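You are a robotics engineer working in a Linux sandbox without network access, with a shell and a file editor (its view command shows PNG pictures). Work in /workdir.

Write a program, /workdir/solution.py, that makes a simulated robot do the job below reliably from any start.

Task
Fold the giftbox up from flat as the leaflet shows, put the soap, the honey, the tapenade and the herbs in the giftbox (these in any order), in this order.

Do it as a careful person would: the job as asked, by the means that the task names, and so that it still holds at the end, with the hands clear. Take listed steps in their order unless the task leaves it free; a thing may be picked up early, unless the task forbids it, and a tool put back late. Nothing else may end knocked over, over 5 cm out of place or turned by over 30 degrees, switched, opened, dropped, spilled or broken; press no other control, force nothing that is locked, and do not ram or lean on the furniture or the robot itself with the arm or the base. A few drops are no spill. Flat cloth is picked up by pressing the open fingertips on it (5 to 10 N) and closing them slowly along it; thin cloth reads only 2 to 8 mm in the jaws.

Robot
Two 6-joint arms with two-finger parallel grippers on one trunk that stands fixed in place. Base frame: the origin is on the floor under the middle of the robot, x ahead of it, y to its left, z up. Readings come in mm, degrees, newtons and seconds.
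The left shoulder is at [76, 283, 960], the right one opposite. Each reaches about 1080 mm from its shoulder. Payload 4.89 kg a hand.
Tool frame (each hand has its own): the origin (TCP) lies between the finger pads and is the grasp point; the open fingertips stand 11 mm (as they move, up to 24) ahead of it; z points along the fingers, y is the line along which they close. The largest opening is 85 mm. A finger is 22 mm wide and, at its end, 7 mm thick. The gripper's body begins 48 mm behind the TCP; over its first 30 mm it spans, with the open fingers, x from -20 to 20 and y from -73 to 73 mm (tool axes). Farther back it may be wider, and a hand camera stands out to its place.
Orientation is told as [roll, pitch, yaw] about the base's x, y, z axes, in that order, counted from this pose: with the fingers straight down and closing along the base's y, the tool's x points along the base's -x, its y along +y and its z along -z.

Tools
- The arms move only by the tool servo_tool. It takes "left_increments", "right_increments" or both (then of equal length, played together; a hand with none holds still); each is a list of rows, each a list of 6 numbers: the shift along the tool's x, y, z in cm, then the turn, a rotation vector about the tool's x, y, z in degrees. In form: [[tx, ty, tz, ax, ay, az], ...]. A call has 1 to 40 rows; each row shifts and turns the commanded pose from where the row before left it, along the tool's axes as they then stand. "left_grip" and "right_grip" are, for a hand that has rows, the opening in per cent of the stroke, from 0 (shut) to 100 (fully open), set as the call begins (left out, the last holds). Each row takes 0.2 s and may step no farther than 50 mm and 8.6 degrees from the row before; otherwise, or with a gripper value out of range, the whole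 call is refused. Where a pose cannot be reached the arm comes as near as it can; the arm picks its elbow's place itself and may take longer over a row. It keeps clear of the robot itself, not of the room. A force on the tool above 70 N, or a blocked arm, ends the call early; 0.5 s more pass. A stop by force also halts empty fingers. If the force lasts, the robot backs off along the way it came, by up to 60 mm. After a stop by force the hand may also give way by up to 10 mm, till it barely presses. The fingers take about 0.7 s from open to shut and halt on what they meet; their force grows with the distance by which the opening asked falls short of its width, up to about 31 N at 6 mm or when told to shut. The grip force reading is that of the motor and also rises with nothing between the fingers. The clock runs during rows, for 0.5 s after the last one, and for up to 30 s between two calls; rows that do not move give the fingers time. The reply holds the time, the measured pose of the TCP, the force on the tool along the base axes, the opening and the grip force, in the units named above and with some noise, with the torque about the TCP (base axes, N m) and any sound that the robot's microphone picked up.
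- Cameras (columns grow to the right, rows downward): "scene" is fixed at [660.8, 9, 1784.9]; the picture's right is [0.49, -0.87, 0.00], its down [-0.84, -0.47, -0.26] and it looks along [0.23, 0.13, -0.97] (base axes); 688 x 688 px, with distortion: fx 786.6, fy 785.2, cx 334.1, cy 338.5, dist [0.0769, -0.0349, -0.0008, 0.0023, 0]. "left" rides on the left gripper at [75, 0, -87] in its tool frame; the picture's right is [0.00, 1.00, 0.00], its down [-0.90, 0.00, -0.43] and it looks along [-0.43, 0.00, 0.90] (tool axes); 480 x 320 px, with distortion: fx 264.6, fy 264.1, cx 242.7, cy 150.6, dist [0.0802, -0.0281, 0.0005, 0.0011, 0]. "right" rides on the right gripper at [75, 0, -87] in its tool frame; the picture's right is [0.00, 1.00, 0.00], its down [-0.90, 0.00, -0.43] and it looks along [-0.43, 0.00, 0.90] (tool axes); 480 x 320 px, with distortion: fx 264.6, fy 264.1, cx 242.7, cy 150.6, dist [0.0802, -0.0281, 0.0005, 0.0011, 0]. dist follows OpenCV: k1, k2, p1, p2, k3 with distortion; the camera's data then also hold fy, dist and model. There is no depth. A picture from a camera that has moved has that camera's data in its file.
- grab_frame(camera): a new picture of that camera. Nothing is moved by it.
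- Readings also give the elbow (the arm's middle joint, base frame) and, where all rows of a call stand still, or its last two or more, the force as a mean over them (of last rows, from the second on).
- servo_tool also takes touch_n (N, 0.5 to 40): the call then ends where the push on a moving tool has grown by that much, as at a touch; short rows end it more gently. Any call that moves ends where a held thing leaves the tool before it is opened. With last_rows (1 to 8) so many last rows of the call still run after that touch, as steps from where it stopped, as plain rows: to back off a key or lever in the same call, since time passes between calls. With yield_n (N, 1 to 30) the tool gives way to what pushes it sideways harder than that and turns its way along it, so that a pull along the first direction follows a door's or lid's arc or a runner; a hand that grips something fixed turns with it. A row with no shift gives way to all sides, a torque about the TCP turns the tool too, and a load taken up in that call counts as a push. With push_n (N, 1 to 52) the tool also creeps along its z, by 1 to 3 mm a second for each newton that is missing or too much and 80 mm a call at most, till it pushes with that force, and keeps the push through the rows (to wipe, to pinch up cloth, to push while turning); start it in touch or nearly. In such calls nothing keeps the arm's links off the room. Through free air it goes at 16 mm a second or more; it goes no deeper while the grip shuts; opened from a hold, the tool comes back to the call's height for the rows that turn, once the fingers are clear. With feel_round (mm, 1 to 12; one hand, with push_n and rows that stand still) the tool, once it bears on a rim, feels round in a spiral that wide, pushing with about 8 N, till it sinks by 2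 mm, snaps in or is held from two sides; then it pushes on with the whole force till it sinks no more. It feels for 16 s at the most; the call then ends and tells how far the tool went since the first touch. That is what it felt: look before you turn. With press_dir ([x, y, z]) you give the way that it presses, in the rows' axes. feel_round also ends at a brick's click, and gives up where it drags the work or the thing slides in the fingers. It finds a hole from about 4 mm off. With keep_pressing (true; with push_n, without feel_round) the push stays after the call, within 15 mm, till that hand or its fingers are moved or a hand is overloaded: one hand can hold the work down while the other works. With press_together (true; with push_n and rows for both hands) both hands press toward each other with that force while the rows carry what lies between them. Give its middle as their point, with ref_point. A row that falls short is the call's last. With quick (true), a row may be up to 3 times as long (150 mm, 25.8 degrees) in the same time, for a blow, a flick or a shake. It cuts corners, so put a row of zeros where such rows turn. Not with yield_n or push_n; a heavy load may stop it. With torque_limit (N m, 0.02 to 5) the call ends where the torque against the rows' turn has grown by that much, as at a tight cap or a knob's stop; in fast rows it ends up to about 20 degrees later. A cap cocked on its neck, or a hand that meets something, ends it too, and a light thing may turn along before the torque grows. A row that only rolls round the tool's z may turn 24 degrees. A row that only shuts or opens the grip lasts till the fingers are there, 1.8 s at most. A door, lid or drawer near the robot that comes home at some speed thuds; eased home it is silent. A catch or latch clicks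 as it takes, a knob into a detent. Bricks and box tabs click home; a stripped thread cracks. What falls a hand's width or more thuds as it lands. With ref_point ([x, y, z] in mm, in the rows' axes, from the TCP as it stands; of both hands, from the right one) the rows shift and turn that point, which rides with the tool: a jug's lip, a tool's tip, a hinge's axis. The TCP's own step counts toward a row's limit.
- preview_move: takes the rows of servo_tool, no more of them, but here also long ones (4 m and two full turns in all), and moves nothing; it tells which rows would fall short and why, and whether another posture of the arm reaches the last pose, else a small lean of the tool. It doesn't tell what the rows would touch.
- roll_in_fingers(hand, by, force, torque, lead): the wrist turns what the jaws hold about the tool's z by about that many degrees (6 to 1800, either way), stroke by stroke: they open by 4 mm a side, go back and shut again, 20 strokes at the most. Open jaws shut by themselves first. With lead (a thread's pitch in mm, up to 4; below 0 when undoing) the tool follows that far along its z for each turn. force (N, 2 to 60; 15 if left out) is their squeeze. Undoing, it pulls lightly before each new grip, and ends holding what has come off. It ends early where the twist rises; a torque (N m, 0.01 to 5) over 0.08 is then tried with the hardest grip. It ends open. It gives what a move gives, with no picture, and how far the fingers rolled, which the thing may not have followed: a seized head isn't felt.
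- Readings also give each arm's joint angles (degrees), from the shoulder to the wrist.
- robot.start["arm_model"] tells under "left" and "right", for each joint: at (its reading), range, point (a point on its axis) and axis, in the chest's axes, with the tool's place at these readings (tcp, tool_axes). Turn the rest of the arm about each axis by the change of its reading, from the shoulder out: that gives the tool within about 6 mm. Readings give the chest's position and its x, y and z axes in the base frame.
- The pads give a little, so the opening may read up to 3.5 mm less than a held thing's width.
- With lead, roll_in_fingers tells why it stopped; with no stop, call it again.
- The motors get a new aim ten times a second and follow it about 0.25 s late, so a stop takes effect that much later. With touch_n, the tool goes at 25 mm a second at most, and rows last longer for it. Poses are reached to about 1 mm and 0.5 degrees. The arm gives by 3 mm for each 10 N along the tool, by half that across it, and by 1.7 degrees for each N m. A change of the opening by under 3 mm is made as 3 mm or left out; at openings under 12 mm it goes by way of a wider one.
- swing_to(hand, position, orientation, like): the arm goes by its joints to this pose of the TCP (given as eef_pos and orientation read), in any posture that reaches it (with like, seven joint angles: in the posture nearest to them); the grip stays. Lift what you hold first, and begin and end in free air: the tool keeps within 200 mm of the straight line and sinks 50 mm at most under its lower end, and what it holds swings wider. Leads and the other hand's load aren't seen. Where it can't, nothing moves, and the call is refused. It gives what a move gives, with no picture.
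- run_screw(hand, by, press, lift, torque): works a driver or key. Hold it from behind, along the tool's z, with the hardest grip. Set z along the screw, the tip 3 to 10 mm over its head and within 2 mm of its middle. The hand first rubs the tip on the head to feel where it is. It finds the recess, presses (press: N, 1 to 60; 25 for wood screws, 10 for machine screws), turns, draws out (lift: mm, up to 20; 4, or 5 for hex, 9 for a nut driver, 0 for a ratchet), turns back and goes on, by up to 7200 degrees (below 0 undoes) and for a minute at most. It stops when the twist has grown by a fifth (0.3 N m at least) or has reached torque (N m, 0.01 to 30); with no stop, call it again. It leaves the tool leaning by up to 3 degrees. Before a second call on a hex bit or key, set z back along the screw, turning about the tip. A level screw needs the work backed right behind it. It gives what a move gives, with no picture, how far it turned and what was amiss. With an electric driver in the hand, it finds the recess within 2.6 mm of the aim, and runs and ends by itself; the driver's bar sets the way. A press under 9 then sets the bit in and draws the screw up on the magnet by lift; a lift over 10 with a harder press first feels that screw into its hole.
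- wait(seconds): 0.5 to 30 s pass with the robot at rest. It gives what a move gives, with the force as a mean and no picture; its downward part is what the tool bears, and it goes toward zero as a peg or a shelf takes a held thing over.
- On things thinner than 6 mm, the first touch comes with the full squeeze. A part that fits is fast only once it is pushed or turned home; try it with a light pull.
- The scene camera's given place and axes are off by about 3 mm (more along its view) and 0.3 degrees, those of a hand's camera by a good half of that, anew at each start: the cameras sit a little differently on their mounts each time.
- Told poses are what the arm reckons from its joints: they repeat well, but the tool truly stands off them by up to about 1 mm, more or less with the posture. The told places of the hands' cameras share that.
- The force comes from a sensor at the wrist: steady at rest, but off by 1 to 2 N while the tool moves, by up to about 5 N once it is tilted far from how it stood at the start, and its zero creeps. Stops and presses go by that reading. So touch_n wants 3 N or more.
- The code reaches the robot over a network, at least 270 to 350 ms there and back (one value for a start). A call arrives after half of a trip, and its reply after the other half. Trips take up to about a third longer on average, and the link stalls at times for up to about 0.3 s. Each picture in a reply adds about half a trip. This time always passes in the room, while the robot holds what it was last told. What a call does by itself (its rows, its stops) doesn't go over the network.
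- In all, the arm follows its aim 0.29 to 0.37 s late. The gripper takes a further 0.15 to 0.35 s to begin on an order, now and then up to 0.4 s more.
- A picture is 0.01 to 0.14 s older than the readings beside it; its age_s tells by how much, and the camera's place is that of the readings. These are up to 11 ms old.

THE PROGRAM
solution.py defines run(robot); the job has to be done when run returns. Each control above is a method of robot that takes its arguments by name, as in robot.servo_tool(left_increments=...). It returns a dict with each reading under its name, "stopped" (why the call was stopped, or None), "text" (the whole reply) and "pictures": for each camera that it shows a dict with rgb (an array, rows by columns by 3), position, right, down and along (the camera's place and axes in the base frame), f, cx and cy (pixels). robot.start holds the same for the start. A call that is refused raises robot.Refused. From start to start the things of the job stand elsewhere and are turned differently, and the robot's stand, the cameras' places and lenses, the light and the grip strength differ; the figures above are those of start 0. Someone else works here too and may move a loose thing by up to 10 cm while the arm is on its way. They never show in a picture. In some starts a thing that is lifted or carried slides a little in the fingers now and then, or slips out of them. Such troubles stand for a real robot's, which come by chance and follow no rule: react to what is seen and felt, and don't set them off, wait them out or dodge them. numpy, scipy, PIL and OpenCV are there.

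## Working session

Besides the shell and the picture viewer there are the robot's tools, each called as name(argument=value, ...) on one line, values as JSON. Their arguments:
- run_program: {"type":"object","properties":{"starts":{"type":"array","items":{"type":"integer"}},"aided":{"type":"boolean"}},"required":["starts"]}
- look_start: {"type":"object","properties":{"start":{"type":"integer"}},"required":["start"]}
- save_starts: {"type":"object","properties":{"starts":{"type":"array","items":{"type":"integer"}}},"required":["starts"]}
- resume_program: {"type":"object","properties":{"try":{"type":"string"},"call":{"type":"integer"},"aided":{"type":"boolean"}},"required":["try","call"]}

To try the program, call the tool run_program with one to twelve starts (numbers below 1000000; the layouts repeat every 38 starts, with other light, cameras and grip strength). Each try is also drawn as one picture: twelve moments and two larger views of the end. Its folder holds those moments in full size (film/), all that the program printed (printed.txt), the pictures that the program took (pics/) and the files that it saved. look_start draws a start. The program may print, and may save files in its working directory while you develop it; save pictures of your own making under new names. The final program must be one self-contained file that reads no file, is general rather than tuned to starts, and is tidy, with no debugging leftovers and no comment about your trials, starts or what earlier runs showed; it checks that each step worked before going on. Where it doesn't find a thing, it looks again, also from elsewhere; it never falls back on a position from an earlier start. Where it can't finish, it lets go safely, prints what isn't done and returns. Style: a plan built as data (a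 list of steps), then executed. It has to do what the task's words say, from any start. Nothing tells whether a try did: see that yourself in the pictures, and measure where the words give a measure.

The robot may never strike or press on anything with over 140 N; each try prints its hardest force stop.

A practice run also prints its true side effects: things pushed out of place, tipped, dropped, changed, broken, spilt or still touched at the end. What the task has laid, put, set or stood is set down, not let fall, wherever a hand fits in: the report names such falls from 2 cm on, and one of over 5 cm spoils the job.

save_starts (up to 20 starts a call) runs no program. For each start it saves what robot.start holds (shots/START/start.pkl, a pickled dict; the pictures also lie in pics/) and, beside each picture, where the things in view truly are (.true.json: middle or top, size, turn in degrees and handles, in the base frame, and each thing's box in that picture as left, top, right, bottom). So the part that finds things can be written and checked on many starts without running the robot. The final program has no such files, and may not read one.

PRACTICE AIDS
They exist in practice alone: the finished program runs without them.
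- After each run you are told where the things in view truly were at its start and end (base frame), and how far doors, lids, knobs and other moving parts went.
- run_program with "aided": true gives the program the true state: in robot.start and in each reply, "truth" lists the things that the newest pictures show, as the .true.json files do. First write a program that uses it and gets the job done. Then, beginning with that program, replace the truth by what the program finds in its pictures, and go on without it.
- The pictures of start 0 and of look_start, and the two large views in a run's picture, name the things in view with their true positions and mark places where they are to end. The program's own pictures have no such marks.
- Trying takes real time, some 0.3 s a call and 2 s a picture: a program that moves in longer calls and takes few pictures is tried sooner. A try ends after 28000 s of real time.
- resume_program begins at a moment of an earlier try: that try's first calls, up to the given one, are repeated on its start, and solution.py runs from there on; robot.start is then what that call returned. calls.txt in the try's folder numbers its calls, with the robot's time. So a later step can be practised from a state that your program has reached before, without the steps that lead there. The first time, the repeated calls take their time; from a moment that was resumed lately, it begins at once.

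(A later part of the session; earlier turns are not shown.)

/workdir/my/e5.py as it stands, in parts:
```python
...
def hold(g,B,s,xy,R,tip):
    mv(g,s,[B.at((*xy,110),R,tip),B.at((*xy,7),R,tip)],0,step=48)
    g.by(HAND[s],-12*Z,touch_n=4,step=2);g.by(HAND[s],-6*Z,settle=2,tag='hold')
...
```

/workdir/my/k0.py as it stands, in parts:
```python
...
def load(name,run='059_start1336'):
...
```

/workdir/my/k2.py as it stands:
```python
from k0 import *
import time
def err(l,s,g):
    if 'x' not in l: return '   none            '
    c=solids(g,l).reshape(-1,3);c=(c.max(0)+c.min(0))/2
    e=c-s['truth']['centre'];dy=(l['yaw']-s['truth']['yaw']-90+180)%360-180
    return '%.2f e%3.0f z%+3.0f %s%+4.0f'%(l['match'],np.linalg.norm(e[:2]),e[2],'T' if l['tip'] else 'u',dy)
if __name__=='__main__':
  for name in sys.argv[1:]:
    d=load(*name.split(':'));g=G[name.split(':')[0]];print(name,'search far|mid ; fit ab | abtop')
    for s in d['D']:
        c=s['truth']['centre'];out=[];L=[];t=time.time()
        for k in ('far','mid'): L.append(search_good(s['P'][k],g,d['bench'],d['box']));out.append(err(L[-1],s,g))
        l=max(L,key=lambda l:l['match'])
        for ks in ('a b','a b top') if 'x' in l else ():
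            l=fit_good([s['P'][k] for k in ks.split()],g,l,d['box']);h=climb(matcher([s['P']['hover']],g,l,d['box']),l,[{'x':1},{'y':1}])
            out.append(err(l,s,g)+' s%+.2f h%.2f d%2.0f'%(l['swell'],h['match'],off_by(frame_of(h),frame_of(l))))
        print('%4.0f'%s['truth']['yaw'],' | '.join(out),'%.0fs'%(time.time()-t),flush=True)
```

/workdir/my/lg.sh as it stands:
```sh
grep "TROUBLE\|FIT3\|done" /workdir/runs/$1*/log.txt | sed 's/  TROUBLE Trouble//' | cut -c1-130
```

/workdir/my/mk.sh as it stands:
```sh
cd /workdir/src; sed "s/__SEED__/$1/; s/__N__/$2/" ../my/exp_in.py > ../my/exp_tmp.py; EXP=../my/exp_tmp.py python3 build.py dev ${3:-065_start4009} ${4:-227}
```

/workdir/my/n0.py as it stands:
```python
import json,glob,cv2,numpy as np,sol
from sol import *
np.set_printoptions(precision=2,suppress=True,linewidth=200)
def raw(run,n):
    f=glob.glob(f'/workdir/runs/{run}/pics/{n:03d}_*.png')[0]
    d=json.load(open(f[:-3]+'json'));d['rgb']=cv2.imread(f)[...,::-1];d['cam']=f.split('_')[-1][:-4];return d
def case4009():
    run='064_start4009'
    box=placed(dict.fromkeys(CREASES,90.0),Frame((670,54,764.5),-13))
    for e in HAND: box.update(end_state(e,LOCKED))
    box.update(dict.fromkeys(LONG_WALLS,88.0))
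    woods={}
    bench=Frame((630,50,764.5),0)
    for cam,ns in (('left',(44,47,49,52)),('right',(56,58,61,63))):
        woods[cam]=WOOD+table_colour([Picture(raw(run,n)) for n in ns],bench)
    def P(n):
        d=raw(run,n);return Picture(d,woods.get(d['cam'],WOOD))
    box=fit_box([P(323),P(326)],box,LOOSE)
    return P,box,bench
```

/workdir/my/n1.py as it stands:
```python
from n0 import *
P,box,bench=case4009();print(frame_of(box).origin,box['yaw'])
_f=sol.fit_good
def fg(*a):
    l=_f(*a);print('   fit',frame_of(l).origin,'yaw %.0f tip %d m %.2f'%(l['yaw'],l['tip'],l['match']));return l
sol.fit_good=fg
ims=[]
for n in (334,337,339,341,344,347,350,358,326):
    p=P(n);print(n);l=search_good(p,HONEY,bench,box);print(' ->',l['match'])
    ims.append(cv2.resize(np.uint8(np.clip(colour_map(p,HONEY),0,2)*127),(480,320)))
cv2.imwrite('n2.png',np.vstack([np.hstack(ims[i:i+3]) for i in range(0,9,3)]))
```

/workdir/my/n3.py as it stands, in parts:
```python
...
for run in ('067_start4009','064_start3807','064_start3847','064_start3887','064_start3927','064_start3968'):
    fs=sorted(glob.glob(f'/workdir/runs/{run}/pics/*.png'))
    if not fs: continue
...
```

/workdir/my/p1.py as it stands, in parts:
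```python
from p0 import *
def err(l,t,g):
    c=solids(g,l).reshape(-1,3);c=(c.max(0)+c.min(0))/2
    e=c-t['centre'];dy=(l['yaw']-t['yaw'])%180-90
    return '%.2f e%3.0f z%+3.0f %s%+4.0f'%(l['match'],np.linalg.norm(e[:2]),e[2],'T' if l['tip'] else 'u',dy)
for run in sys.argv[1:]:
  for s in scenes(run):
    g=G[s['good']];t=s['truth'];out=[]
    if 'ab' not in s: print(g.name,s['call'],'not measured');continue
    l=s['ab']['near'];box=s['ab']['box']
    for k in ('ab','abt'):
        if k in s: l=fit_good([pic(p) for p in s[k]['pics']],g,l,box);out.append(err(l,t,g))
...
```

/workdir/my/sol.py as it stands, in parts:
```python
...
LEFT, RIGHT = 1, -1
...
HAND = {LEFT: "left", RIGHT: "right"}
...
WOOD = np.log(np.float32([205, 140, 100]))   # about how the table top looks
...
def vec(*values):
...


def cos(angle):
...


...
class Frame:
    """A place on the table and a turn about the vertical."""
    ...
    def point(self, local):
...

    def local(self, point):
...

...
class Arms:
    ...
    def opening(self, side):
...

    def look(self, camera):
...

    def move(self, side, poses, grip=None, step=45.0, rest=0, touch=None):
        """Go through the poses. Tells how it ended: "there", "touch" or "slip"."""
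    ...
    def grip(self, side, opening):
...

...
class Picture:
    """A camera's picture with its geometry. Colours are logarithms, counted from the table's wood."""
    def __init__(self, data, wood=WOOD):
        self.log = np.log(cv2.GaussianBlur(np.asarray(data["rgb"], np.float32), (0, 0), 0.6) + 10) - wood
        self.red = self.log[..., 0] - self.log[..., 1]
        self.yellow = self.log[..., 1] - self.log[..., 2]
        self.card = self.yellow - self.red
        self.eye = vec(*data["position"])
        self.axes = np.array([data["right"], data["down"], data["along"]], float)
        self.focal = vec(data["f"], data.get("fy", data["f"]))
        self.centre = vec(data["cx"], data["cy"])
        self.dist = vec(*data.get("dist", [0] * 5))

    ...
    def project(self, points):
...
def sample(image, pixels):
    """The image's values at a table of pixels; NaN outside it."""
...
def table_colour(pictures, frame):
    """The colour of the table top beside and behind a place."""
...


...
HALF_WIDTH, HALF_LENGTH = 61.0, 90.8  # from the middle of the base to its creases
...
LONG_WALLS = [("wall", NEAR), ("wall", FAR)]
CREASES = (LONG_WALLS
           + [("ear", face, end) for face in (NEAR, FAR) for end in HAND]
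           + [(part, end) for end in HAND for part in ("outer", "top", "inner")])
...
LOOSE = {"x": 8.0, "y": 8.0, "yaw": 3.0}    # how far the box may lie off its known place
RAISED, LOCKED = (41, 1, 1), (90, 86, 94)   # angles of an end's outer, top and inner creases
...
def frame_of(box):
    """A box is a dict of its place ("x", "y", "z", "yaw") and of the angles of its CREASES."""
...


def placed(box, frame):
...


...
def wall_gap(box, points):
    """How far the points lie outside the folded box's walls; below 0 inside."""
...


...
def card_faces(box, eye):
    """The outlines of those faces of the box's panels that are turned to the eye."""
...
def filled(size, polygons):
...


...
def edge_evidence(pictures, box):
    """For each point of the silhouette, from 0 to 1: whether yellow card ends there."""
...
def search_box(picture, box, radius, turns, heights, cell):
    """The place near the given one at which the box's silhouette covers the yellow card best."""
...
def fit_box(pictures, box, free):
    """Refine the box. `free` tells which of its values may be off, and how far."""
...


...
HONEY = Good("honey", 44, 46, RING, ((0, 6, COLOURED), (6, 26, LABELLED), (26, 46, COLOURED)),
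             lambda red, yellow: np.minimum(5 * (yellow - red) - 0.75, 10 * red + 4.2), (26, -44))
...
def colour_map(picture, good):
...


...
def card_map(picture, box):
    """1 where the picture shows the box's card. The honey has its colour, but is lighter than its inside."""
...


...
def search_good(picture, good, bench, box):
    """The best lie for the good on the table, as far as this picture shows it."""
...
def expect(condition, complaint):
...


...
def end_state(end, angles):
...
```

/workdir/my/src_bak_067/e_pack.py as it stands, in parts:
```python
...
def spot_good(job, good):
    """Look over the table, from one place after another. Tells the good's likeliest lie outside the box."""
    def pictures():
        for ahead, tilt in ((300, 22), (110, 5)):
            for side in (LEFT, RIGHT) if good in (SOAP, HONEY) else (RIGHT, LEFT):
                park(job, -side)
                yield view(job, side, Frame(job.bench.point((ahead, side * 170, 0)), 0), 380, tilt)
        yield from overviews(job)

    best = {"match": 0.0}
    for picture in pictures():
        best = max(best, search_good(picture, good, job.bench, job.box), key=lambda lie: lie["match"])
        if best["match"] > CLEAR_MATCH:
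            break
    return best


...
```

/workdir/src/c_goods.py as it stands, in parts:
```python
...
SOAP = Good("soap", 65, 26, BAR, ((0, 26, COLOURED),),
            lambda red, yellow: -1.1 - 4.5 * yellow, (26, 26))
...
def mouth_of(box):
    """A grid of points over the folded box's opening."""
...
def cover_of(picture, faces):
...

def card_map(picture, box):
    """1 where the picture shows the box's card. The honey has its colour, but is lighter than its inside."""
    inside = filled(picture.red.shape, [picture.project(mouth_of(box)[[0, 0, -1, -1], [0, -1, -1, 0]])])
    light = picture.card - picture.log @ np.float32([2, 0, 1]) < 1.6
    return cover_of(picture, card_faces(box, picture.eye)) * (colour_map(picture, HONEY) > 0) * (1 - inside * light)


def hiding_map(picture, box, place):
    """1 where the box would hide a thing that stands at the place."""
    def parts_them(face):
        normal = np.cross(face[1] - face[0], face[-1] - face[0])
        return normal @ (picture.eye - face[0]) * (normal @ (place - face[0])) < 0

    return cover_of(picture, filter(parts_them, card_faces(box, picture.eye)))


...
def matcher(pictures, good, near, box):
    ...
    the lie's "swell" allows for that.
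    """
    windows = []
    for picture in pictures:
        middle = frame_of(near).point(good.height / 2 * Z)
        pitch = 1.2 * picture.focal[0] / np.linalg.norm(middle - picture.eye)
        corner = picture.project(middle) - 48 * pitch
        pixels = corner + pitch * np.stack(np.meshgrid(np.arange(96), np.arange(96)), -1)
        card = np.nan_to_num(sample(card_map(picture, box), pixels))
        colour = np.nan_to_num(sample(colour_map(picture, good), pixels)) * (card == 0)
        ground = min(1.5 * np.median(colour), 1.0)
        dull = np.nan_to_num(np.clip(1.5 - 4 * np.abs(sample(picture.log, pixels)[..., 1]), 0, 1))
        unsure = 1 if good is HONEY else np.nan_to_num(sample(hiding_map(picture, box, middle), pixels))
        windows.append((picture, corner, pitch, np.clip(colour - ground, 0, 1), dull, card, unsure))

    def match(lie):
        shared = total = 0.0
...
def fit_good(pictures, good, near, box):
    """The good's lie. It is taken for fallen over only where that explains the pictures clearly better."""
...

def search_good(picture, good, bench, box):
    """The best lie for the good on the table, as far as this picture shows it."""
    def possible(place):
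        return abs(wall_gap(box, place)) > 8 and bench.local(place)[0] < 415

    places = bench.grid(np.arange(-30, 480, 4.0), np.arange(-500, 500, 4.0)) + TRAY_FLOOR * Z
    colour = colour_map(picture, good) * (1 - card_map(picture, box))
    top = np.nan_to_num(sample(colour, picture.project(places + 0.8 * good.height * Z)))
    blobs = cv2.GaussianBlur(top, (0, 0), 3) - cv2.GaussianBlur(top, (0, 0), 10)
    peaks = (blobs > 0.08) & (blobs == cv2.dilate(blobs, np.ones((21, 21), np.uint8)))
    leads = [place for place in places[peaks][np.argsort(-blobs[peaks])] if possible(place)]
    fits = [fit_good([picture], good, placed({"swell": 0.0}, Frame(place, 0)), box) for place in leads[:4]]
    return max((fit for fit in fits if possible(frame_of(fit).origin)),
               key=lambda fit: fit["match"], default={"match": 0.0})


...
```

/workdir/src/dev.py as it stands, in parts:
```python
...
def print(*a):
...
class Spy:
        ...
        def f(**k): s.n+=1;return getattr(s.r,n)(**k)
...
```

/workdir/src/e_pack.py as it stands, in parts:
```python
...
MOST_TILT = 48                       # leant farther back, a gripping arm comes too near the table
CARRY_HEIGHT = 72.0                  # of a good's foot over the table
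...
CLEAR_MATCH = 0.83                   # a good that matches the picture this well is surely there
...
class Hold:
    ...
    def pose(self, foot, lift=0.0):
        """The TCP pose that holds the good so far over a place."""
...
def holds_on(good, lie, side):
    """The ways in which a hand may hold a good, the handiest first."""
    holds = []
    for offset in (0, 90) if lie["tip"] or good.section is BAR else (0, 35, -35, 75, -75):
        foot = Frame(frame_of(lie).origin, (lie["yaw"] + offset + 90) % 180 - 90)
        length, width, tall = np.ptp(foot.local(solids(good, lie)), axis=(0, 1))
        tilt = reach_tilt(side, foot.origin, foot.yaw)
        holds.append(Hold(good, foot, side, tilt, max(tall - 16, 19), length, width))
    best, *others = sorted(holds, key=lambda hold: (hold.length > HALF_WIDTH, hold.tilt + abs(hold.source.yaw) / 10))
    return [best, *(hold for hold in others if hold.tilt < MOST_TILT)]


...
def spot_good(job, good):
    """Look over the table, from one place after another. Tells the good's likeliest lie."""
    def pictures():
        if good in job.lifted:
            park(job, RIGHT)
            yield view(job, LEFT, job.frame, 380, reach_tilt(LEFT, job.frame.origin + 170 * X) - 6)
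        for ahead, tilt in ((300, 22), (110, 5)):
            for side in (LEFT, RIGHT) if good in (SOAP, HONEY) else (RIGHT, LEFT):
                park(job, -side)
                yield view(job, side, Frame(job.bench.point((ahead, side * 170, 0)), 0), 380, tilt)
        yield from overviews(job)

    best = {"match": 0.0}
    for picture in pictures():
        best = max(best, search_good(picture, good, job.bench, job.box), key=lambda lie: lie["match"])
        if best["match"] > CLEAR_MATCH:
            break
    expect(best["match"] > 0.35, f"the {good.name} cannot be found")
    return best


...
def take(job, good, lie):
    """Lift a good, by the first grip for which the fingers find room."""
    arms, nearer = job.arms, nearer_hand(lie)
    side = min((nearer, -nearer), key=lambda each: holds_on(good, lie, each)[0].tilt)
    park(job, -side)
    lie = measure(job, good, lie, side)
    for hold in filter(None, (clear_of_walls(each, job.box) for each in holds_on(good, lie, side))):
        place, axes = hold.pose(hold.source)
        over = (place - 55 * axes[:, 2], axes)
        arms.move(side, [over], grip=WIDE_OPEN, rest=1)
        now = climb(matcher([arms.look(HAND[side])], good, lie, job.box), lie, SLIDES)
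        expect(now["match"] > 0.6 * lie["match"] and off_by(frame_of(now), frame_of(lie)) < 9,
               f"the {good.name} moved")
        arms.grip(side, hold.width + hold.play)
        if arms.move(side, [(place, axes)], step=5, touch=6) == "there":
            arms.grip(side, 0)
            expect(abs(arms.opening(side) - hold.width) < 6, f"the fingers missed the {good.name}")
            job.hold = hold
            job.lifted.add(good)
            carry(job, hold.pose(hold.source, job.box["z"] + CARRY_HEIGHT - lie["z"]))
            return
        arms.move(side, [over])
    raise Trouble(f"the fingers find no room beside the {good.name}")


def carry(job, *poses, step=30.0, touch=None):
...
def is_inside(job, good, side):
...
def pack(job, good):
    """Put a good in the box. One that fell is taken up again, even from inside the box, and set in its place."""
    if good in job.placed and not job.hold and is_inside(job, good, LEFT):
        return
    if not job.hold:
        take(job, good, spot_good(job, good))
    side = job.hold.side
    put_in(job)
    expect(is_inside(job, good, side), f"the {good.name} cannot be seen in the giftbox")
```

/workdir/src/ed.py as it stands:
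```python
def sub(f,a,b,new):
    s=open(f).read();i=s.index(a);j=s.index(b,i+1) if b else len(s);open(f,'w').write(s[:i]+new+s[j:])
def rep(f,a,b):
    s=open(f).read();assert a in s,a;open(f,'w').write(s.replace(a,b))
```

```bash
cd /workdir/runs; awk '/FIT3 soap \[724/,/TROUBLE/' 070_start4009/log.txt | grep -v "JOINT\|FIT1" | cut -c1-100; awk '/FIT3 tapenade \[655.   /,/TROUBLE/' 070_start4009/log.txt | grep "touch" | cut -c1-100; for r in 0[34]*; do n=$(ls $r/pics 2>/dev/null | wc -l); [ $n -gt 0 ] && echo -n "$r:$n "; done; cd ../my; cat > n4.py <<'E'
# false honey matches in pictures of the box without honey
from n0 import *
import pickle,os,k0
def cases():
    if os.path.exists('neg.pkl'): return pickle.load(open('neg.pkl','rb'))
    out=[]
    for run in sorted(glob.glob('/workdir/runs/064_*')+glob.glob('/workdir/runs/04[48]_*')):
        run=run.split('/')[-1];ns=[int(f.split('/')[-1][:3]) for f in sorted(glob.glob(f'/workdir/runs/{run}/pics/*.png'))]
        if not ns: continue
        R=[raw(run,n) for n in ns[3:]]
        i=next(i for i,d in enumerate(R) if i>30 and 0.72<d['along'][0]<0.75 and d['position'][2]>1060)
        sel=[R[j] for j in (i-2,i-1,i+5,i+6,i+7)]
        d=sel[-1];e=vec(*d['position']);
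        box=placed(dict.fromkeys(CREASES,90.0),Frame((e[0]+35,e[1],765),0))
        for k in HAND: box.update(end_state(k,LOCKED))
        box.update(dict.fromkeys(LONG_WALLS,88.0))
        P=[Picture(d) for d in sel]
        box=fit_box(P[2:4],search_box(P[3],box,80,np.arange(-10,11,2),[765],3),LOOSE)
        W={c:WOOD+table_colour([Picture(d) for d in R[4:20] if d['cam']==c],Frame(frame_of(box).point(-60*X),0)) for c in('left','right')}
        out.append((run,box,[(d,W[d['cam']]) for d in sel]));print(run,edge_evidence(P,box).mean())
    pickle.dump(out,open('neg.pkl','wb'));return out
ims=[]
def show(p,rgb,box,bench):
    l=search_good(p,HONEY,bench,box);im=rgb[...,::-1].copy();im[colour_map(p,HONEY)*(1-card_map(p,box))>0.5]=(255,0,0)
    u=p.project(frame_of(box).origin).astype(int);im=cv2.getRectSubPix(im,(260,190),(float(u[0]),float(u[1])));cv2.putText(im,'%.2f'%l['match'],(3,20),0,.7,(255,255,255),2);ims.append(im)
    return '%.2f%s'%(l['match'],'i' if 'x' in l and wall_gap(box,frame_of(l).origin)<30 else ' ')
for run,box,L in cases():
    print(run,*[show(Picture(d,w),d['rgb'],box,Frame(frame_of(box).point(-60*X),0)) for d,w in L])
d=k0.load('honey')
for s in d['D'][:5]: print(show(s['P']['mid'],s['pics']['mid']['rgb'],d['box'],d['bench']))
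ims=ims[-35:]
cv2.imwrite('n6.png',np.vstack([np.hstack(ims[i:i+5]) for i in range(0,len(ims),5)]))
E
python3 -W ignore n4.py
```

```text
  FIT3 soap [724.   98.8 768. ] yaw 3 tip 90 m 0.96 ERR [ 1.  -0.2  1. ] 3.0 90
 .279 l [723.5  89.6 852.3] F [ 0.6 -0.1  0.5] w 85.1 oF 0.1 
 .281 l [723.6  89.7 852.5] F [0.4 0.  0.5] w 79.2 oF -0.1 
 .282 l [724.7  90.  817.9] F [ 0.  -0.4  1.8] w 79.2 oF -0.1 touch
 .283 l [724.3  90.1 852.4] F [ 0.5  0.1 -0.3] w 79.2 oF 0.1 
 .284 l [711.6  98.2 858.7] F [ 0.4 -0.2  0.2] w 85.1 oF -0.1 
 .286 l [711.6  98.2 858.6] F [ 0.4 -0.3  0. ] w 39.6 oF -0.2 
 .287 l [712.1  98.2 829.2] F [ 0.4 -0.1  1.4] w 40.0 oF -0.1 touch
 .288 l [711.   97.7 858.5] F [ 0.4  0.3 -0.5] w 40.0 oF -0.3 
  TROUBLE Trouble('the fingers find no room beside the soap')
 .416 r [655.2   3.7 831.1] F [-0.5  0.8  1.4] w 58.1 oF 0.1 touch
 .421 r [655.7   4.4 822.5] F [0.1 1.  1.3] w 58.1 oF 0.1 touch
 .426 r [653.4   4.2 822.5] F [0.6 1.2 1.2] w 58.1 oF -0.1 touch
 .431 r [661.1  -2.9 826.9] F [-0.9  0.   1.5] w 58.1 oF -0.1 touch
 .436 r [661.   -6.  829.4] F [-0.1  1.3  0.8] w 58.1 oF 0.4 touch
064_start3807 0.12511285277663586
064_start3847 0.12259948151718857
064_start3887 0.9226353722654331
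064_start3927 0.08649259863663585
064_start3968 0.07241827095424662
064_start4009 0.979548326070862
064_start3807 0.49  0.57  0.00  0.40  0.21 
064_start3847 0.36  0.57  0.00  0.29  0.00 
064_start3887 0.71  0.90  0.83  0.80  0.57i
064_start3927 0.57  0.66  0.00  0.53  0.51 
064_start3968 0.52  0.56  0.00  0.45  0.47 
064_start4009 0.98  0.48i 0.74  0.97  0.98 
0.86i
0.92 
0.91 
0.91 
0.87 
```

View /workdir/my/n6.png

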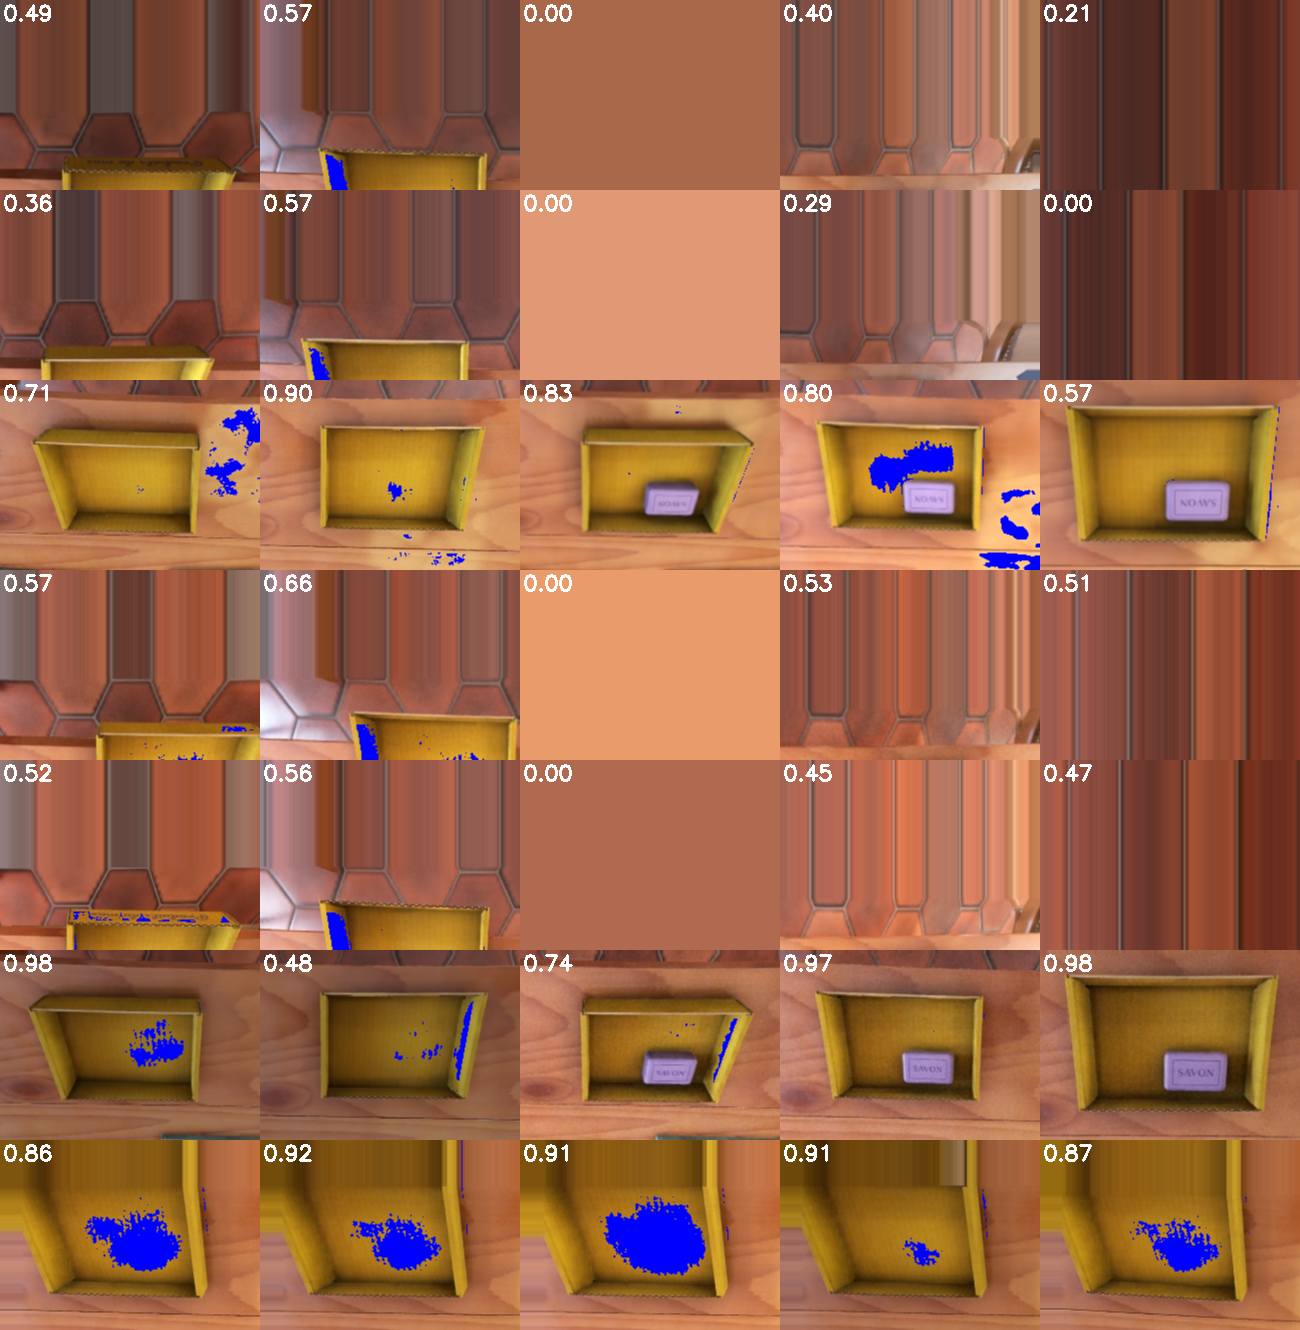

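```bash
cd /workdir/src && python3 - <<'E'
from ed import *
sub('c_goods.py','def card_map','def hiding_map','''def card_map(picture, box, inside):
    """1 where the picture shows the box's card. The honey has its colour, but stands out lighter inside it."""
    card = cover_of(picture, card_faces(box, picture.eye)) * (colour_map(picture, HONEY) > 0)
    if inside:
        mouth = picture.project(mouth_of(box))
        shade = picture.card - picture.log @ np.float32([2, 0, 1])
        light = shade < min(1.6, np.nanmedian(sample(shade, mouth)) - 1.5)
        card *= 1 - light * filled(card.shape, [mouth[[0, 0, -1, -1], [0, -1, -1, 0]]])
    return card


''')
rep('c_goods.py','sample(card_map(picture, box), pixels)','sample(card_map(picture, box, wall_gap(box, middle) < 0), pixels)')
sub('c_goods.py','def search_good','    places = bench','''def search_good(picture, good, bench, box, inside=False):
    """The best lie for the good on the table or inside the box, as far as this picture shows it."""
    def possible(place):
        gap = wall_gap(box, place)
        return gap < 0 if inside else gap > 10 and bench.local(place)[0] < 415

''')
rep('c_goods.py','(1 - card_map(picture, box))','(1 - card_map(picture, box, inside))')
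rep('e_pack.py','''    expect(best["match"] > 0.35, f"the {good.name} cannot be found")
''','')
rep('e_pack.py',"Tells the good's likeliest lie.","Tells the good's likeliest lie outside the box.")
sub('e_pack.py','    if good in job.placed and not job.hold','    side = job.hold.side\n    put_in','''    if not job.hold:
        lie = spot_good(job, good)
        if good in job.lifted and lie["match"] < CLEAR_MATCH and is_inside(job, good, LEFT):
            if good in job.placed:
                return
            lie = search_good(job.arms.look(HAND[LEFT]), good, job.bench, job.box, inside=True)
        expect(lie["match"] > 0.35, f"the {good.name} cannot be found")
        take(job, good, lie)
''')
sub('e_pack.py','        if arms.move(side, [(place, axes)], step=5, touch=6) == "there":','        arms.move(side, [over])\n    raise','''        arms.move(side, [(place, axes)], step=5, touch=6)
        short = max(arms.aim[side][0][2] - place[2], 0)
        if short < (hold.height - 9) * cos(2 * hold.tilt) or short < 3:
            arms.grip(side, 0)
            expect(abs(arms.opening(side) - hold.width) < 6, f"the fingers missed the {good.name}")
            job.hold = replace(hold, height=hold.height + short)
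            job.lifted.add(good)
            carry(job, job.hold.pose(hold.source, job.box["z"] + CARRY_HEIGHT - lie["z"]))
            return
''')
rep('e_pack.py','''        short = max(arms.aim[side][0][2] - place[2], 0)
        if short < (hold.height - 9) * cos(2 * hold.tilt) or short < 3:
''','''        short = (place - arms.aim[side][0]) @ axes[:, 2]
        if short < hold.height - 9:
''')
rep('e_pack.py','height=hold.height + short)','height=hold.height + short * cos(hold.tilt))')
E
python3 build.py final; sed -n '/^def take/,/^def carry/p' e_pack.py; cd ../my; OMP_NUM_THREADS=1 python3 -W ignore k2.py honey | cut -c1-150 | head -3;  (OMP_NUM_THREADS=1 python3 -W ignore p1.py 068_start4009 070_start4009 > a.txt & OMP_NUM_THREADS=1 python3 -W ignore p1.py 069_start4009 > b.txt; wait); cat a.txt b.txt | grep -v "\[ *[12][0-9][0-9]\." | cut -c1-100; python3 -W ignore n1.py | grep -- "->" | tr '\n' ' '; python3 -W ignore i4.py
```

```text
def take(job, good, lie):
    """Lift a good, by the first grip for which the fingers find room."""
    arms, nearer = job.arms, nearer_hand(lie)
    side = min((nearer, -nearer), key=lambda each: holds_on(good, lie, each)[0].tilt)
    park(job, -side)
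    lie = measure(job, good, lie, side)
    for hold in filter(None, (clear_of_walls(each, job.box) for each in holds_on(good, lie, side))):
        place, axes = hold.pose(hold.source)
        over = (place - 55 * axes[:, 2], axes)
        arms.move(side, [over], grip=WIDE_OPEN, rest=1)
        now = climb(matcher([arms.look(HAND[side])], good, lie, job.box), lie, SLIDES)
        expect(now["match"] > 0.6 * lie["match"] and off_by(frame_of(now), frame_of(lie)) < 9,
               f"the {good.name} moved")
        arms.grip(side, hold.width + hold.play)
        arms.move(side, [(place, axes)], step=5, touch=6)
        short = (place - arms.aim[side][0]) @ axes[:, 2]
        if short < hold.height - 9:
            arms.grip(side, 0)
            expect(abs(arms.opening(side) - hold.width) < 6, f"the fingers missed the {good.name}")
            job.hold = replace(hold, height=hold.height + short * cos(hold.tilt))
            job.lifted.add(good)
            carry(job, job.hold.pose(hold.source, job.box["z"] + CARRY_HEIGHT - lie["z"]))
            return
        arms.move(side, [over])
    raise Trouble(f"the fingers find no room beside the {good.name}")


def carry(job, *poses, step=30.0, touch=None):
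honey search far|mid ; fit ab | abtop
   1 0.68 e129 z +9 T+175 | 0.81 e  2 z +9 T  -3 | 0.78 e  1 z -1 T  -4 s+0.02 h0.76 d 0 | 0.73 e  2 z -1 T  -3 s+0.03 h0.76 d 1 2s
 -36 0.91 e  1 z +1 T  -4 | 0.92 e  0 z +1 T  -2 | 0.91 e  0 z +2 T  -2 s+0.00 h0.86 d 2 | 0.89 e  1 z +1 T  -2 s+0.02 h0.85 d 2 3s
soap     249 tilt  90 [39. 40. 22.] 0.97 e  2 z -1 T  -1 ['2:-2', '-88:-12']
honey    341 tilt  90 [91.  3. 22.] 0.89 e  1 z -1 u  +1 ['0:0', '35:-1', '-35:0', '75:-10', '-75:10
honey    408 tilt  90 [ 36. -37.  24.] 0.49 e  5 z -3 u -21 | 0.49 e  3 z -3 u -21 ['0:-2', '35:2', 
tapenade 468 tilt  90 [  91. -107.   22.] 0.66 e  2 z -0 T  +0 | 0.70 e  2 z -0 T  +4 ['-12:0', '78:
tapenade 497 tilt  90 [-16.  11.  24.] 0.84 e  1 z +0 T  -1 | 0.82 e  1 z +2 T  +0 ['16:0', '-74:0']
tapenade 531 tilt  90 [ 19. -57.  23.] 0.92 e  1 z -1 T  -3 | 0.91 e  1 z +0 T  -2 ['27:11', '-63:-1
tapenade 554 tilt  84 [ 54. -86.  68.] 0.89 e  4 z +0 T  -7 | 0.85 e  2 z -1 T -10 ['17:0', '-73:0']
herbs    629 tilt  90 [ 1. 56. 21.] 0.86 e  5 z +3 T  -1 | 0.83 e  2 z +2 T  -2 ['16:-11', '-74:0']
soap     249 tilt   0 [27. 27. 15.] 0.97 e  2 z -1 u  -2 | 0.97 e  1 z -0 u  +0 ['-2:0', '88:6']
soap     271 tilt  90 [41. 46. 22.] 0.96 e  3 z -3 T  -3 | 0.96 e  1 z +1 T  +0 ['3:-9', '-87:-13']
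honey    334 tilt   0 [87. 31. 23.] 0.93 e  0 z +0 u +10 | 0.94 e  1 z -1 u +10 ['0:0', '35:-5', '-3
tapenade 404 tilt   0 [-24. -56.  25.] 0.88 e  1 z -3 u +12 | 0.91 e  1 z -2 u +12 ['0:9', '35:7', '
tapenade 472 tilt   0 [-28. -20.  25.] 0.92 e  1 z -2 u -29 | 0.94 e  0 z -1 u -29 ['0:0', '35:-1', 
herbs    520 tilt  89 [43. 21. 61.] 0.92 e  1 z +1 T  +2 | 0.90 e  1 z +1 T  +3 ['-12:0', '78:0']
herbs    542 tilt  90 [-5. 25. 21.] 0.87 e  1 z +4 T  -3 | 0.86 e  1 z +4 T  -1 ['-2:0', '88:0']
soap     249 tilt  90 [35. 43. 22.] 0.97 e  1 z -1 T  -1 | 0.97 e  1 z +1 T  -1 ['4:-6', '-86:-7']
soap     276 tilt  90 [16. 42. 34.] 0.97 e  2 z +0 T -42 | 0.97 e  2 z +1 T -41 ['0:0', '-90:0']
honey    330 tilt   0 [85. 31. 23.] 0.92 e  0 z +0 u +10 | 0.93 e  0 z -1 u +10 ['0:0', '35:-9', '-3
honey    352 tilt  90 [ 25. -32.  24.] 0.74 e  9 z +6 T -17 | 0.65 e  3 z +5 T  -1 ['3:0', '-87:-3']
honey    386 tilt   0 [93.  1. 23.] 0.95 e  1 z -2 u -16 | 0.96 e  1 z -2 u -16 ['0:0', '35:0', '-35
honey    407 tilt   0 [90. -2. 23.] 0.94 e  1 z -1 u -12 | 0.95 e  1 z -1 u -12 ['0:0', '35:-3', '-3
tapenade 480 tilt  90 [-36. -52.  23.] 0.70 e  1 z +7 T  +2 | 0.75 e  1 z +7 T  +1 ['1:5', '-89:17']
herbs    533 tilt   0 [-18.  57.  27.] 0.88 e  2 z -1 u  +0 | 0.91 e  1 z +1 u  +0 ['0:-6', '35:-3',
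herbs    565 tilt  90 [-29.  22.  21.] 0.59 e  8 z -2 T  +3 | 0.61 e  2 z +2 T  -3 ['0:0', '-90:13']
herbs    611 tilt  90 [-21.  28.  21.] 0.61 e  4 z -1 T -17 | 0.64 e  3 z +4 T  -4 ['-35:0', '55:-4'
 -> 0.8352756  -> 0.8440031  -> 0.77199143  -> 0.8352393  -> 0.88117945  -> 0.8679436  -> 0.9219829  -> 0.83957607  -> 0.8252562 unused def run
unused def __init__
unused def __init__
unused def __init__
unused def __init__
undefined set()
1407 lines; longest 117
0.0 -2000.0 -2000.0 -2120.0Exception ignored in: <_io.FileIO name='/workdir/shots/3/pics/000_scene.true.json' mode='rb' closefd=True>
Traceback (most recent call last):
  File "/workdir/my/util.py", line 5, in load
    for t in json.load(open(f'/workdir/shots/{s}/pics/000_{c}.true.json'))['things']: T[t['name']]=t
ResourceWarning: unclosed file <_io.TextIOWrapper name='/workdir/shots/3/pics/000_scene.true.json' mode='r' encoding='UTF-8'>
Exception ignored in: <_io.FileIO name='/workdir/shots/3/pics/000_left.true.json' mode='rb' closefd=True>
Traceback (most recent call last):
  File "/workdir/my/util.py", line 5, in load
    for t in json.load(open(f'/workdir/shots/{s}/pics/000_{c}.true.json'))['things']: T[t['name']]=t
ResourceWarning: unclosed file <_io.TextIOWrapper name='/workdir/shots/3/pics/000_left.true.json' mode='r' encoding='UTF-8'>
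Exception ignored in: <_io.FileIO name='/workdir/shots/3/pics/000_right.true.json' mode='rb' closefd=True>
Traceback (most recent call last):
  File "/workdir/my/util.py", line 5, in load
    for t in json.load(open(f'/workdir/shots/{s}/pics/000_{c}.true.json'))['things']: T[t['name']]=t
ResourceWarning: unclosed file <_io.TextIOWrapper name='/workdir/shots/3/pics/000_right.true.json' mode='r' encoding='UTF-8'>
Exception ignored in: <_io.FileIO name='/workdir/shots/3/start.pkl' mode='rb' closefd=True>
Traceback (most recent call last):
  File "/workdir/my/util.py", line 6, in load
    return pickle.load(open(f'/workdir/shots/{s}/start.pkl','rb')),T
ResourceWarning: unclosed file <_io.BufferedReader name='/workdir/shots/3/start.pkl'>
Traceback (most recent call last):
  File "/workdir/my/i4.py", line 22, in <module>
    print(search_good(p,SOAP,Frame((650,-2000,765),0),b),fit_good([p,p],HONEY,placed({'swell':0.},Frame((900,-2000,770),0)))['match'],shows_inside(p,HONEY,b),find_table_edge(p,Frame((650,-2000,765),0),110,2))
                                                         ~~~~~~~~^^^^^^^^^^^^^^^^^^^^^^^^^^^^^^^^^^^^^^^^^^^^^^^^^^^^^^^^^^^
TypeError: fit_good() missing 1 required positional argument: 'box'
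```

```bash
cd /workdir/src && python3 - <<'E'
from ed import *
rep('c_goods.py','mouth)) - 1.5)','mouth)) - 1.0)')
rep('e_pack.py','''    best, *others = sorted(holds, key=lambda hold: (hold.length > HALF_WIDTH, hold.tilt + abs(hold.source.yaw) / 10))
    return [best, *(hold for hold in others if hold.tilt < MOST_TILT)]
''','''    holds.sort(key=lambda hold: (hold.length > HALF_WIDTH, hold.tilt + abs(hold.source.yaw) / 10))
    return [hold for hold in holds if hold.tilt < MOST_TILT] or holds[:1]
''')
rep('../my/i4.py',"Frame((900,-2000,770),0)))","Frame((900,-2000,770),0)),b)")
E
python3 build.py final; cd ../my; cat >> i4.py <<'E'
print(search_good(p,HONEY,Frame((650,-2000,765),0),b,True),fit_good([p,p,p],SOAP,placed({'swell':0.},frame_of(b)),b)['match'])
E
python3 -W ignore i4.py 2>&1 | grep -v "Resource\|Exception ignored\|Traceback\|util.py\|json.load\|pickle.load"; sed 's/^    g=G\[s/    if s["good"]!="honey": continue\n    g=G[s/' p1.py > p2.py; python3 -W ignore p2.py 068_start4009 069_start4009 | cut -c1-100
```

```text
unused def run
unused def __init__
unused def __init__
unused def __init__
unused def __init__
undefined set()
1407 lines; longest 117
0.0 -2000.0 -2000.0 -2120.0
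{'match': 0.0} 0.0 0.0 None
  File "/workdir/my/i4.py", line 23, in <module>
    print(search_good(p,HONEY,Frame((650,-2000,765),0),b,True),fit_good([p,p,p],SOAP,placed({'swell':0.},frame_of(b)),b)['match'])
          ~~~~~~~~~~~^^^^^^^^^^^^^^^^^^^^^^^^^^^^^^^^^^^^^^^^^
  File "/workdir/my/sol.py", line 641, in search_good
    colour = colour_map(picture, good) * (1 - card_map(picture, box, inside))
                                              ~~~~~~~~^^^^^^^^^^^^^^^^^^^^^^
  File "/workdir/my/sol.py", line 536, in card_map
    light = shade < min(1.6, np.nanmedian(sample(shade, mouth)) - 1.0)
                             ~~~~~~~~~~~~^^^^^^^^^^^^^^^^^^^^^^
    return fnb._ureduce(a, func=_nanmedian, keepdims=keepdims,
           ~~~~~~~~~~~~^^^^^^^^^^^^^^^^^^^^^^^^^^^^^^^^^^^^^^^
                        axis=axis, out=out,
                        ^^^^^^^^^^^^^^^^^^^
                        overwrite_input=overwrite_input)
                        ^^^^^^^^^^^^^^^^^^^^^^^^^^^^^^^^
    r = func(a, **kwargs)
    return _nanmedian1d(part, overwrite_input)
    arr1d_parsed, _, overwrite_input = _remove_nan_1d(
                                       ~~~~~~~~~~~~~~^
        arr1d, overwrite_input=overwrite_input,
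        ^^^^^^^^^^^^^^^^^^^^^^^^^^^^^^^^^^^^^^^
    )
    ^
    warnings.warn("All-NaN slice encountered", RuntimeWarning,
    ~~~~~~~~~~~~~^^^^^^^^^^^^^^^^^^^^^^^^^^^^^^^^^^^^^^^^^^^^^
                  stacklevel=6)
                  ^^^^^^^^^^^^^
RuntimeWarning: All-NaN slice encountered
honey    322 tilt   0 [220.  91.  31.] 0.98 e  0 z -1 u  +2 ['0:0', '35:0', '-35:0', '75:0', '-75:0'
honey    341 tilt  90 [91.  3. 22.] 0.89 e  1 z -1 u  +1 ['0:0', '35:-1', '-35:0', '75:-10', '-75:10
honey    408 tilt  90 [ 36. -37.  24.] 0.80 e  2 z -1 u -21 | 0.79 e  1 z -2 u -21 ['0:0', '35:0', '
honey    311 tilt   0 [224.  83.  31.] 0.99 e  1 z -1 u  +2 ['0:0', '35:0', '-35:0', '75:0', '-75:0'
honey    330 tilt   0 [85. 31. 23.] 0.92 e  0 z +0 u +10 | 0.93 e  0 z -1 u +10 ['0:0', '35:-9', '-3
honey    352 tilt  90 [ 25. -32.  24.] 0.77 e  8 z +4 T  -9 | 0.68 e  4 z +1 T  -2 ['2:0', '-88:-2']
honey    386 tilt   0 [93.  1. 23.] 0.95 e  1 z -2 u -16 | 0.96 e  1 z -2 u -16 ['0:0', '35:0', '-35
honey    407 tilt   0 [90. -2. 23.] 0.94 e  1 z -1 u -12 | 0.95 e  1 z -1 u -12 ['0:0', '35:-3', '-3
```

```bash
cd /workdir/src && python3 - <<'E'
from ed import *
rep('c_goods.py','np.nanmedian(sample(shade, mouth))','np.median(np.nan_to_num(sample(shade, mouth), nan=3.0))')
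E
python3 build.py final; cd ../my; python3 -W ignore i4.py 2>&1 | grep -v "Resource\|Exception ignored\|Traceback\|util.py\|json.load\|pickle.load" | tail -3; bash mk.sh 11 1
```

```text
0.0 -2000.0 -2000.0 -2120.0
{'match': 0.0} 0.0 0.0 None
{'match': 0.0} 0.0
```

resume_program(try="065_start4009", call=227, aided=true)

```text
start 4009: the program ran to its end; ended at 1254 s after 360 calls; force stops 0; side effects: gift tapenade was dropped, not set down; gift herbs was dropped, not set down; tapenade was let fall 7 cm into its place; herbs was let fall 7 cm into its place; picture: runs/071_start4009/film.png
truly, at the start (base frame, mm): giftbox middle [731.0, 15.0, 766.0], turned -98.0 degrees; soap middle [915.0, 248.0, 786.0], turned 103.0 degrees; giftbox inside top [735.0, 14.0, 767.0], turned -98.0 degrees; honey middle [911.0, 138.0, 796.0], turned 88.0 degrees; tapenade middle [936.0, -142.0, 796.0], turned -91.0 degrees; herbs middle [938.0, -32.0, 798.0], turned -91.0 degrees; giftbox right inner wall middle [708.0, -145.0, 766.0], turned to 0.0 degrees (shut 90.0, open 0.0); giftbox right wall top middle [712.0, -121.0, 766.0], turned to 0.0 degrees (shut 90.0, open 0.0); giftbox right outer wall middle [715.0, -97.0, 766.0], turned to 0.0 degrees (shut 90.0, open 0.0); giftbox right back ear middle [796.0, -111.0, 766.0], turned to 0.0 degrees (shut 90.0, open 0.0); giftbox right front ear middle [634.0, -88.0, 766.0], turned to 0.0 degrees (shut 90.0, open 0.0); giftbox left front ear middle [666.0, 140.0, 766.0], turned to 0.0 degrees (shut 90.0, open 0.0); giftbox left inner wall middle [754.0, 174.0, 766.0], turned to 0.0 degrees (shut 90.0, open 0.0); giftbox left wall top middle [750.0, 151.0, 766.0], turned to 0.0 degrees (shut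 90.0, open 0.0); giftbox left outer wall middle [747.0, 126.0, 766.0], turned to 0.0 degrees (shut 90.0, open 0.0); gift tray middle [937.0, -82.0, 771.0], turned -91.0 degrees
truly, at the end (base frame, mm): giftbox middle [673.0, 37.0, 766.0], turned 90.0 degrees; soap middle [704.0, 68.0, 780.0], turned 91.0 degrees; giftbox inside top [669.0, 37.0, 767.0], turned 90.0 degrees; honey middle [710.0, 4.0, 789.0], turned 90.0 degrees; tapenade middle [636.0, -25.0, 790.0], turned -138.0 degrees; herbs middle [645.0, 73.0, 792.0], turned -93.0 degrees; giftbox left wall top middle [673.0, -51.0, 810.0], turned to 89.0 degrees (shut 90.0, open 0.0); giftbox left back ear middle [638.0, -51.0, 787.0], turned to 89.5 degrees (shut 90.0, open 0.0); giftbox left outer wall middle [673.0, -54.0, 788.0], turned to 89.4 degrees (shut 90.0, open 0.0); giftbox left inner wall middle [673.0, -48.0, 788.0], turned to 90.0 degrees (shut 90.0, open 0.0); giftbox right wall top middle [673.0, 126.0, 810.0], turned to 88.5 degrees (shut 90.0, open 0.0); giftbox left front ear middle [707.0, -51.0, 786.0], turned to 89.5 degrees (shut 90.0, open 0.0); giftbox right back ear middle [639.0, 126.0, 787.0], turned to 89.5 degrees (shut 90.0, open 0.0); giftbox right outer wall middle [673.0, 129.0, 788.0], turned to 89.4 degrees (shut 90.0, open 0.0); giftbox right inner wall middle [673.0, 123.0, 788.0], turned to 90.6 degrees (shut 90.0, open 0.0); giftbox back wall middle [612.0, 38.0, 788.0], turned to 89.4 degrees (shut 90.0, open 0.0)
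truly, parts that move: giftbox right inner wall turns from 90 (shut) to 0 (open) degrees: 0 at the start, 0 to 90.6 on the way, 90.6 at the end; giftbox right wall top turns from 90 (shut) to 0 (open) degrees: 0 at the start, 0 to 88.5 on the way, 88.5 at the end; giftbox right outer wall turns from 90 (shut) to 0 (open) degrees: 0 at the start, 0 to 89.4 on the way, 89.4 at the end; giftbox right back ear turns from 90 (shut) to 0 (open) degrees: 0 at the start, 0 to 89.5 on the way, 89.5 at the end; giftbox right front ear turns from 90 (shut) to 0 (open) degrees: 0 at the start, 0 to 89.5 on the way, 89.5 at the end; giftbox left front ear turns from 90 (shut) to 0 (open) degrees: 0 at the start, 0 to 89.5 on the way, 89.5 at the end; giftbox left inner wall turns from 90 (shut) to 0 (open) degrees: 0 at the start, 0 to 90 on the way, 90 at the end; giftbox left wall top turns from 90 (shut) to 0 (open) degrees: 0 at the start, 0 to 89 on the way, 89 at the end
```

```bash
cd /workdir/my; bash lg.sh 071
```

```text
('TEST DROP at 27')
  FIT3 soap [719.8  74.  767.5] yaw -1 tip 0 m 0.97 ERR [ 0.8 -1.   0.5] 0.0 0
('TEST DROP at 75')
  FIT3 honey [778.5  31.1 763. ] yaw 0 tip 0 m 0.89 ERR [ 0.5 -0.9  0. ] -1.0 90
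('TEST DROP at 88')
  FIT3 tapenade [635.8 -24.8 765. ] yaw 0 tip 0 m 0.94 ERR [-0.2  0.2 -2. ] -48.0 0
('the fingers find no room beside the tapenade')
  FIT3 tapenade [636.2 -24.8 764.5] yaw 0 tip 0 m 0.94 ERR [ 0.2  0.2 -2.5] -48.0 0
('the fingers find no room beside the tapenade')
('TEST DROP at 14')
  FIT3 herbs [643.7  73.2 767. ] yaw 0 tip 0 m 0.91 ERR [-0.3  0.2  0. ] -3.0 0
Not done: put the tapenade in the giftbox.
```

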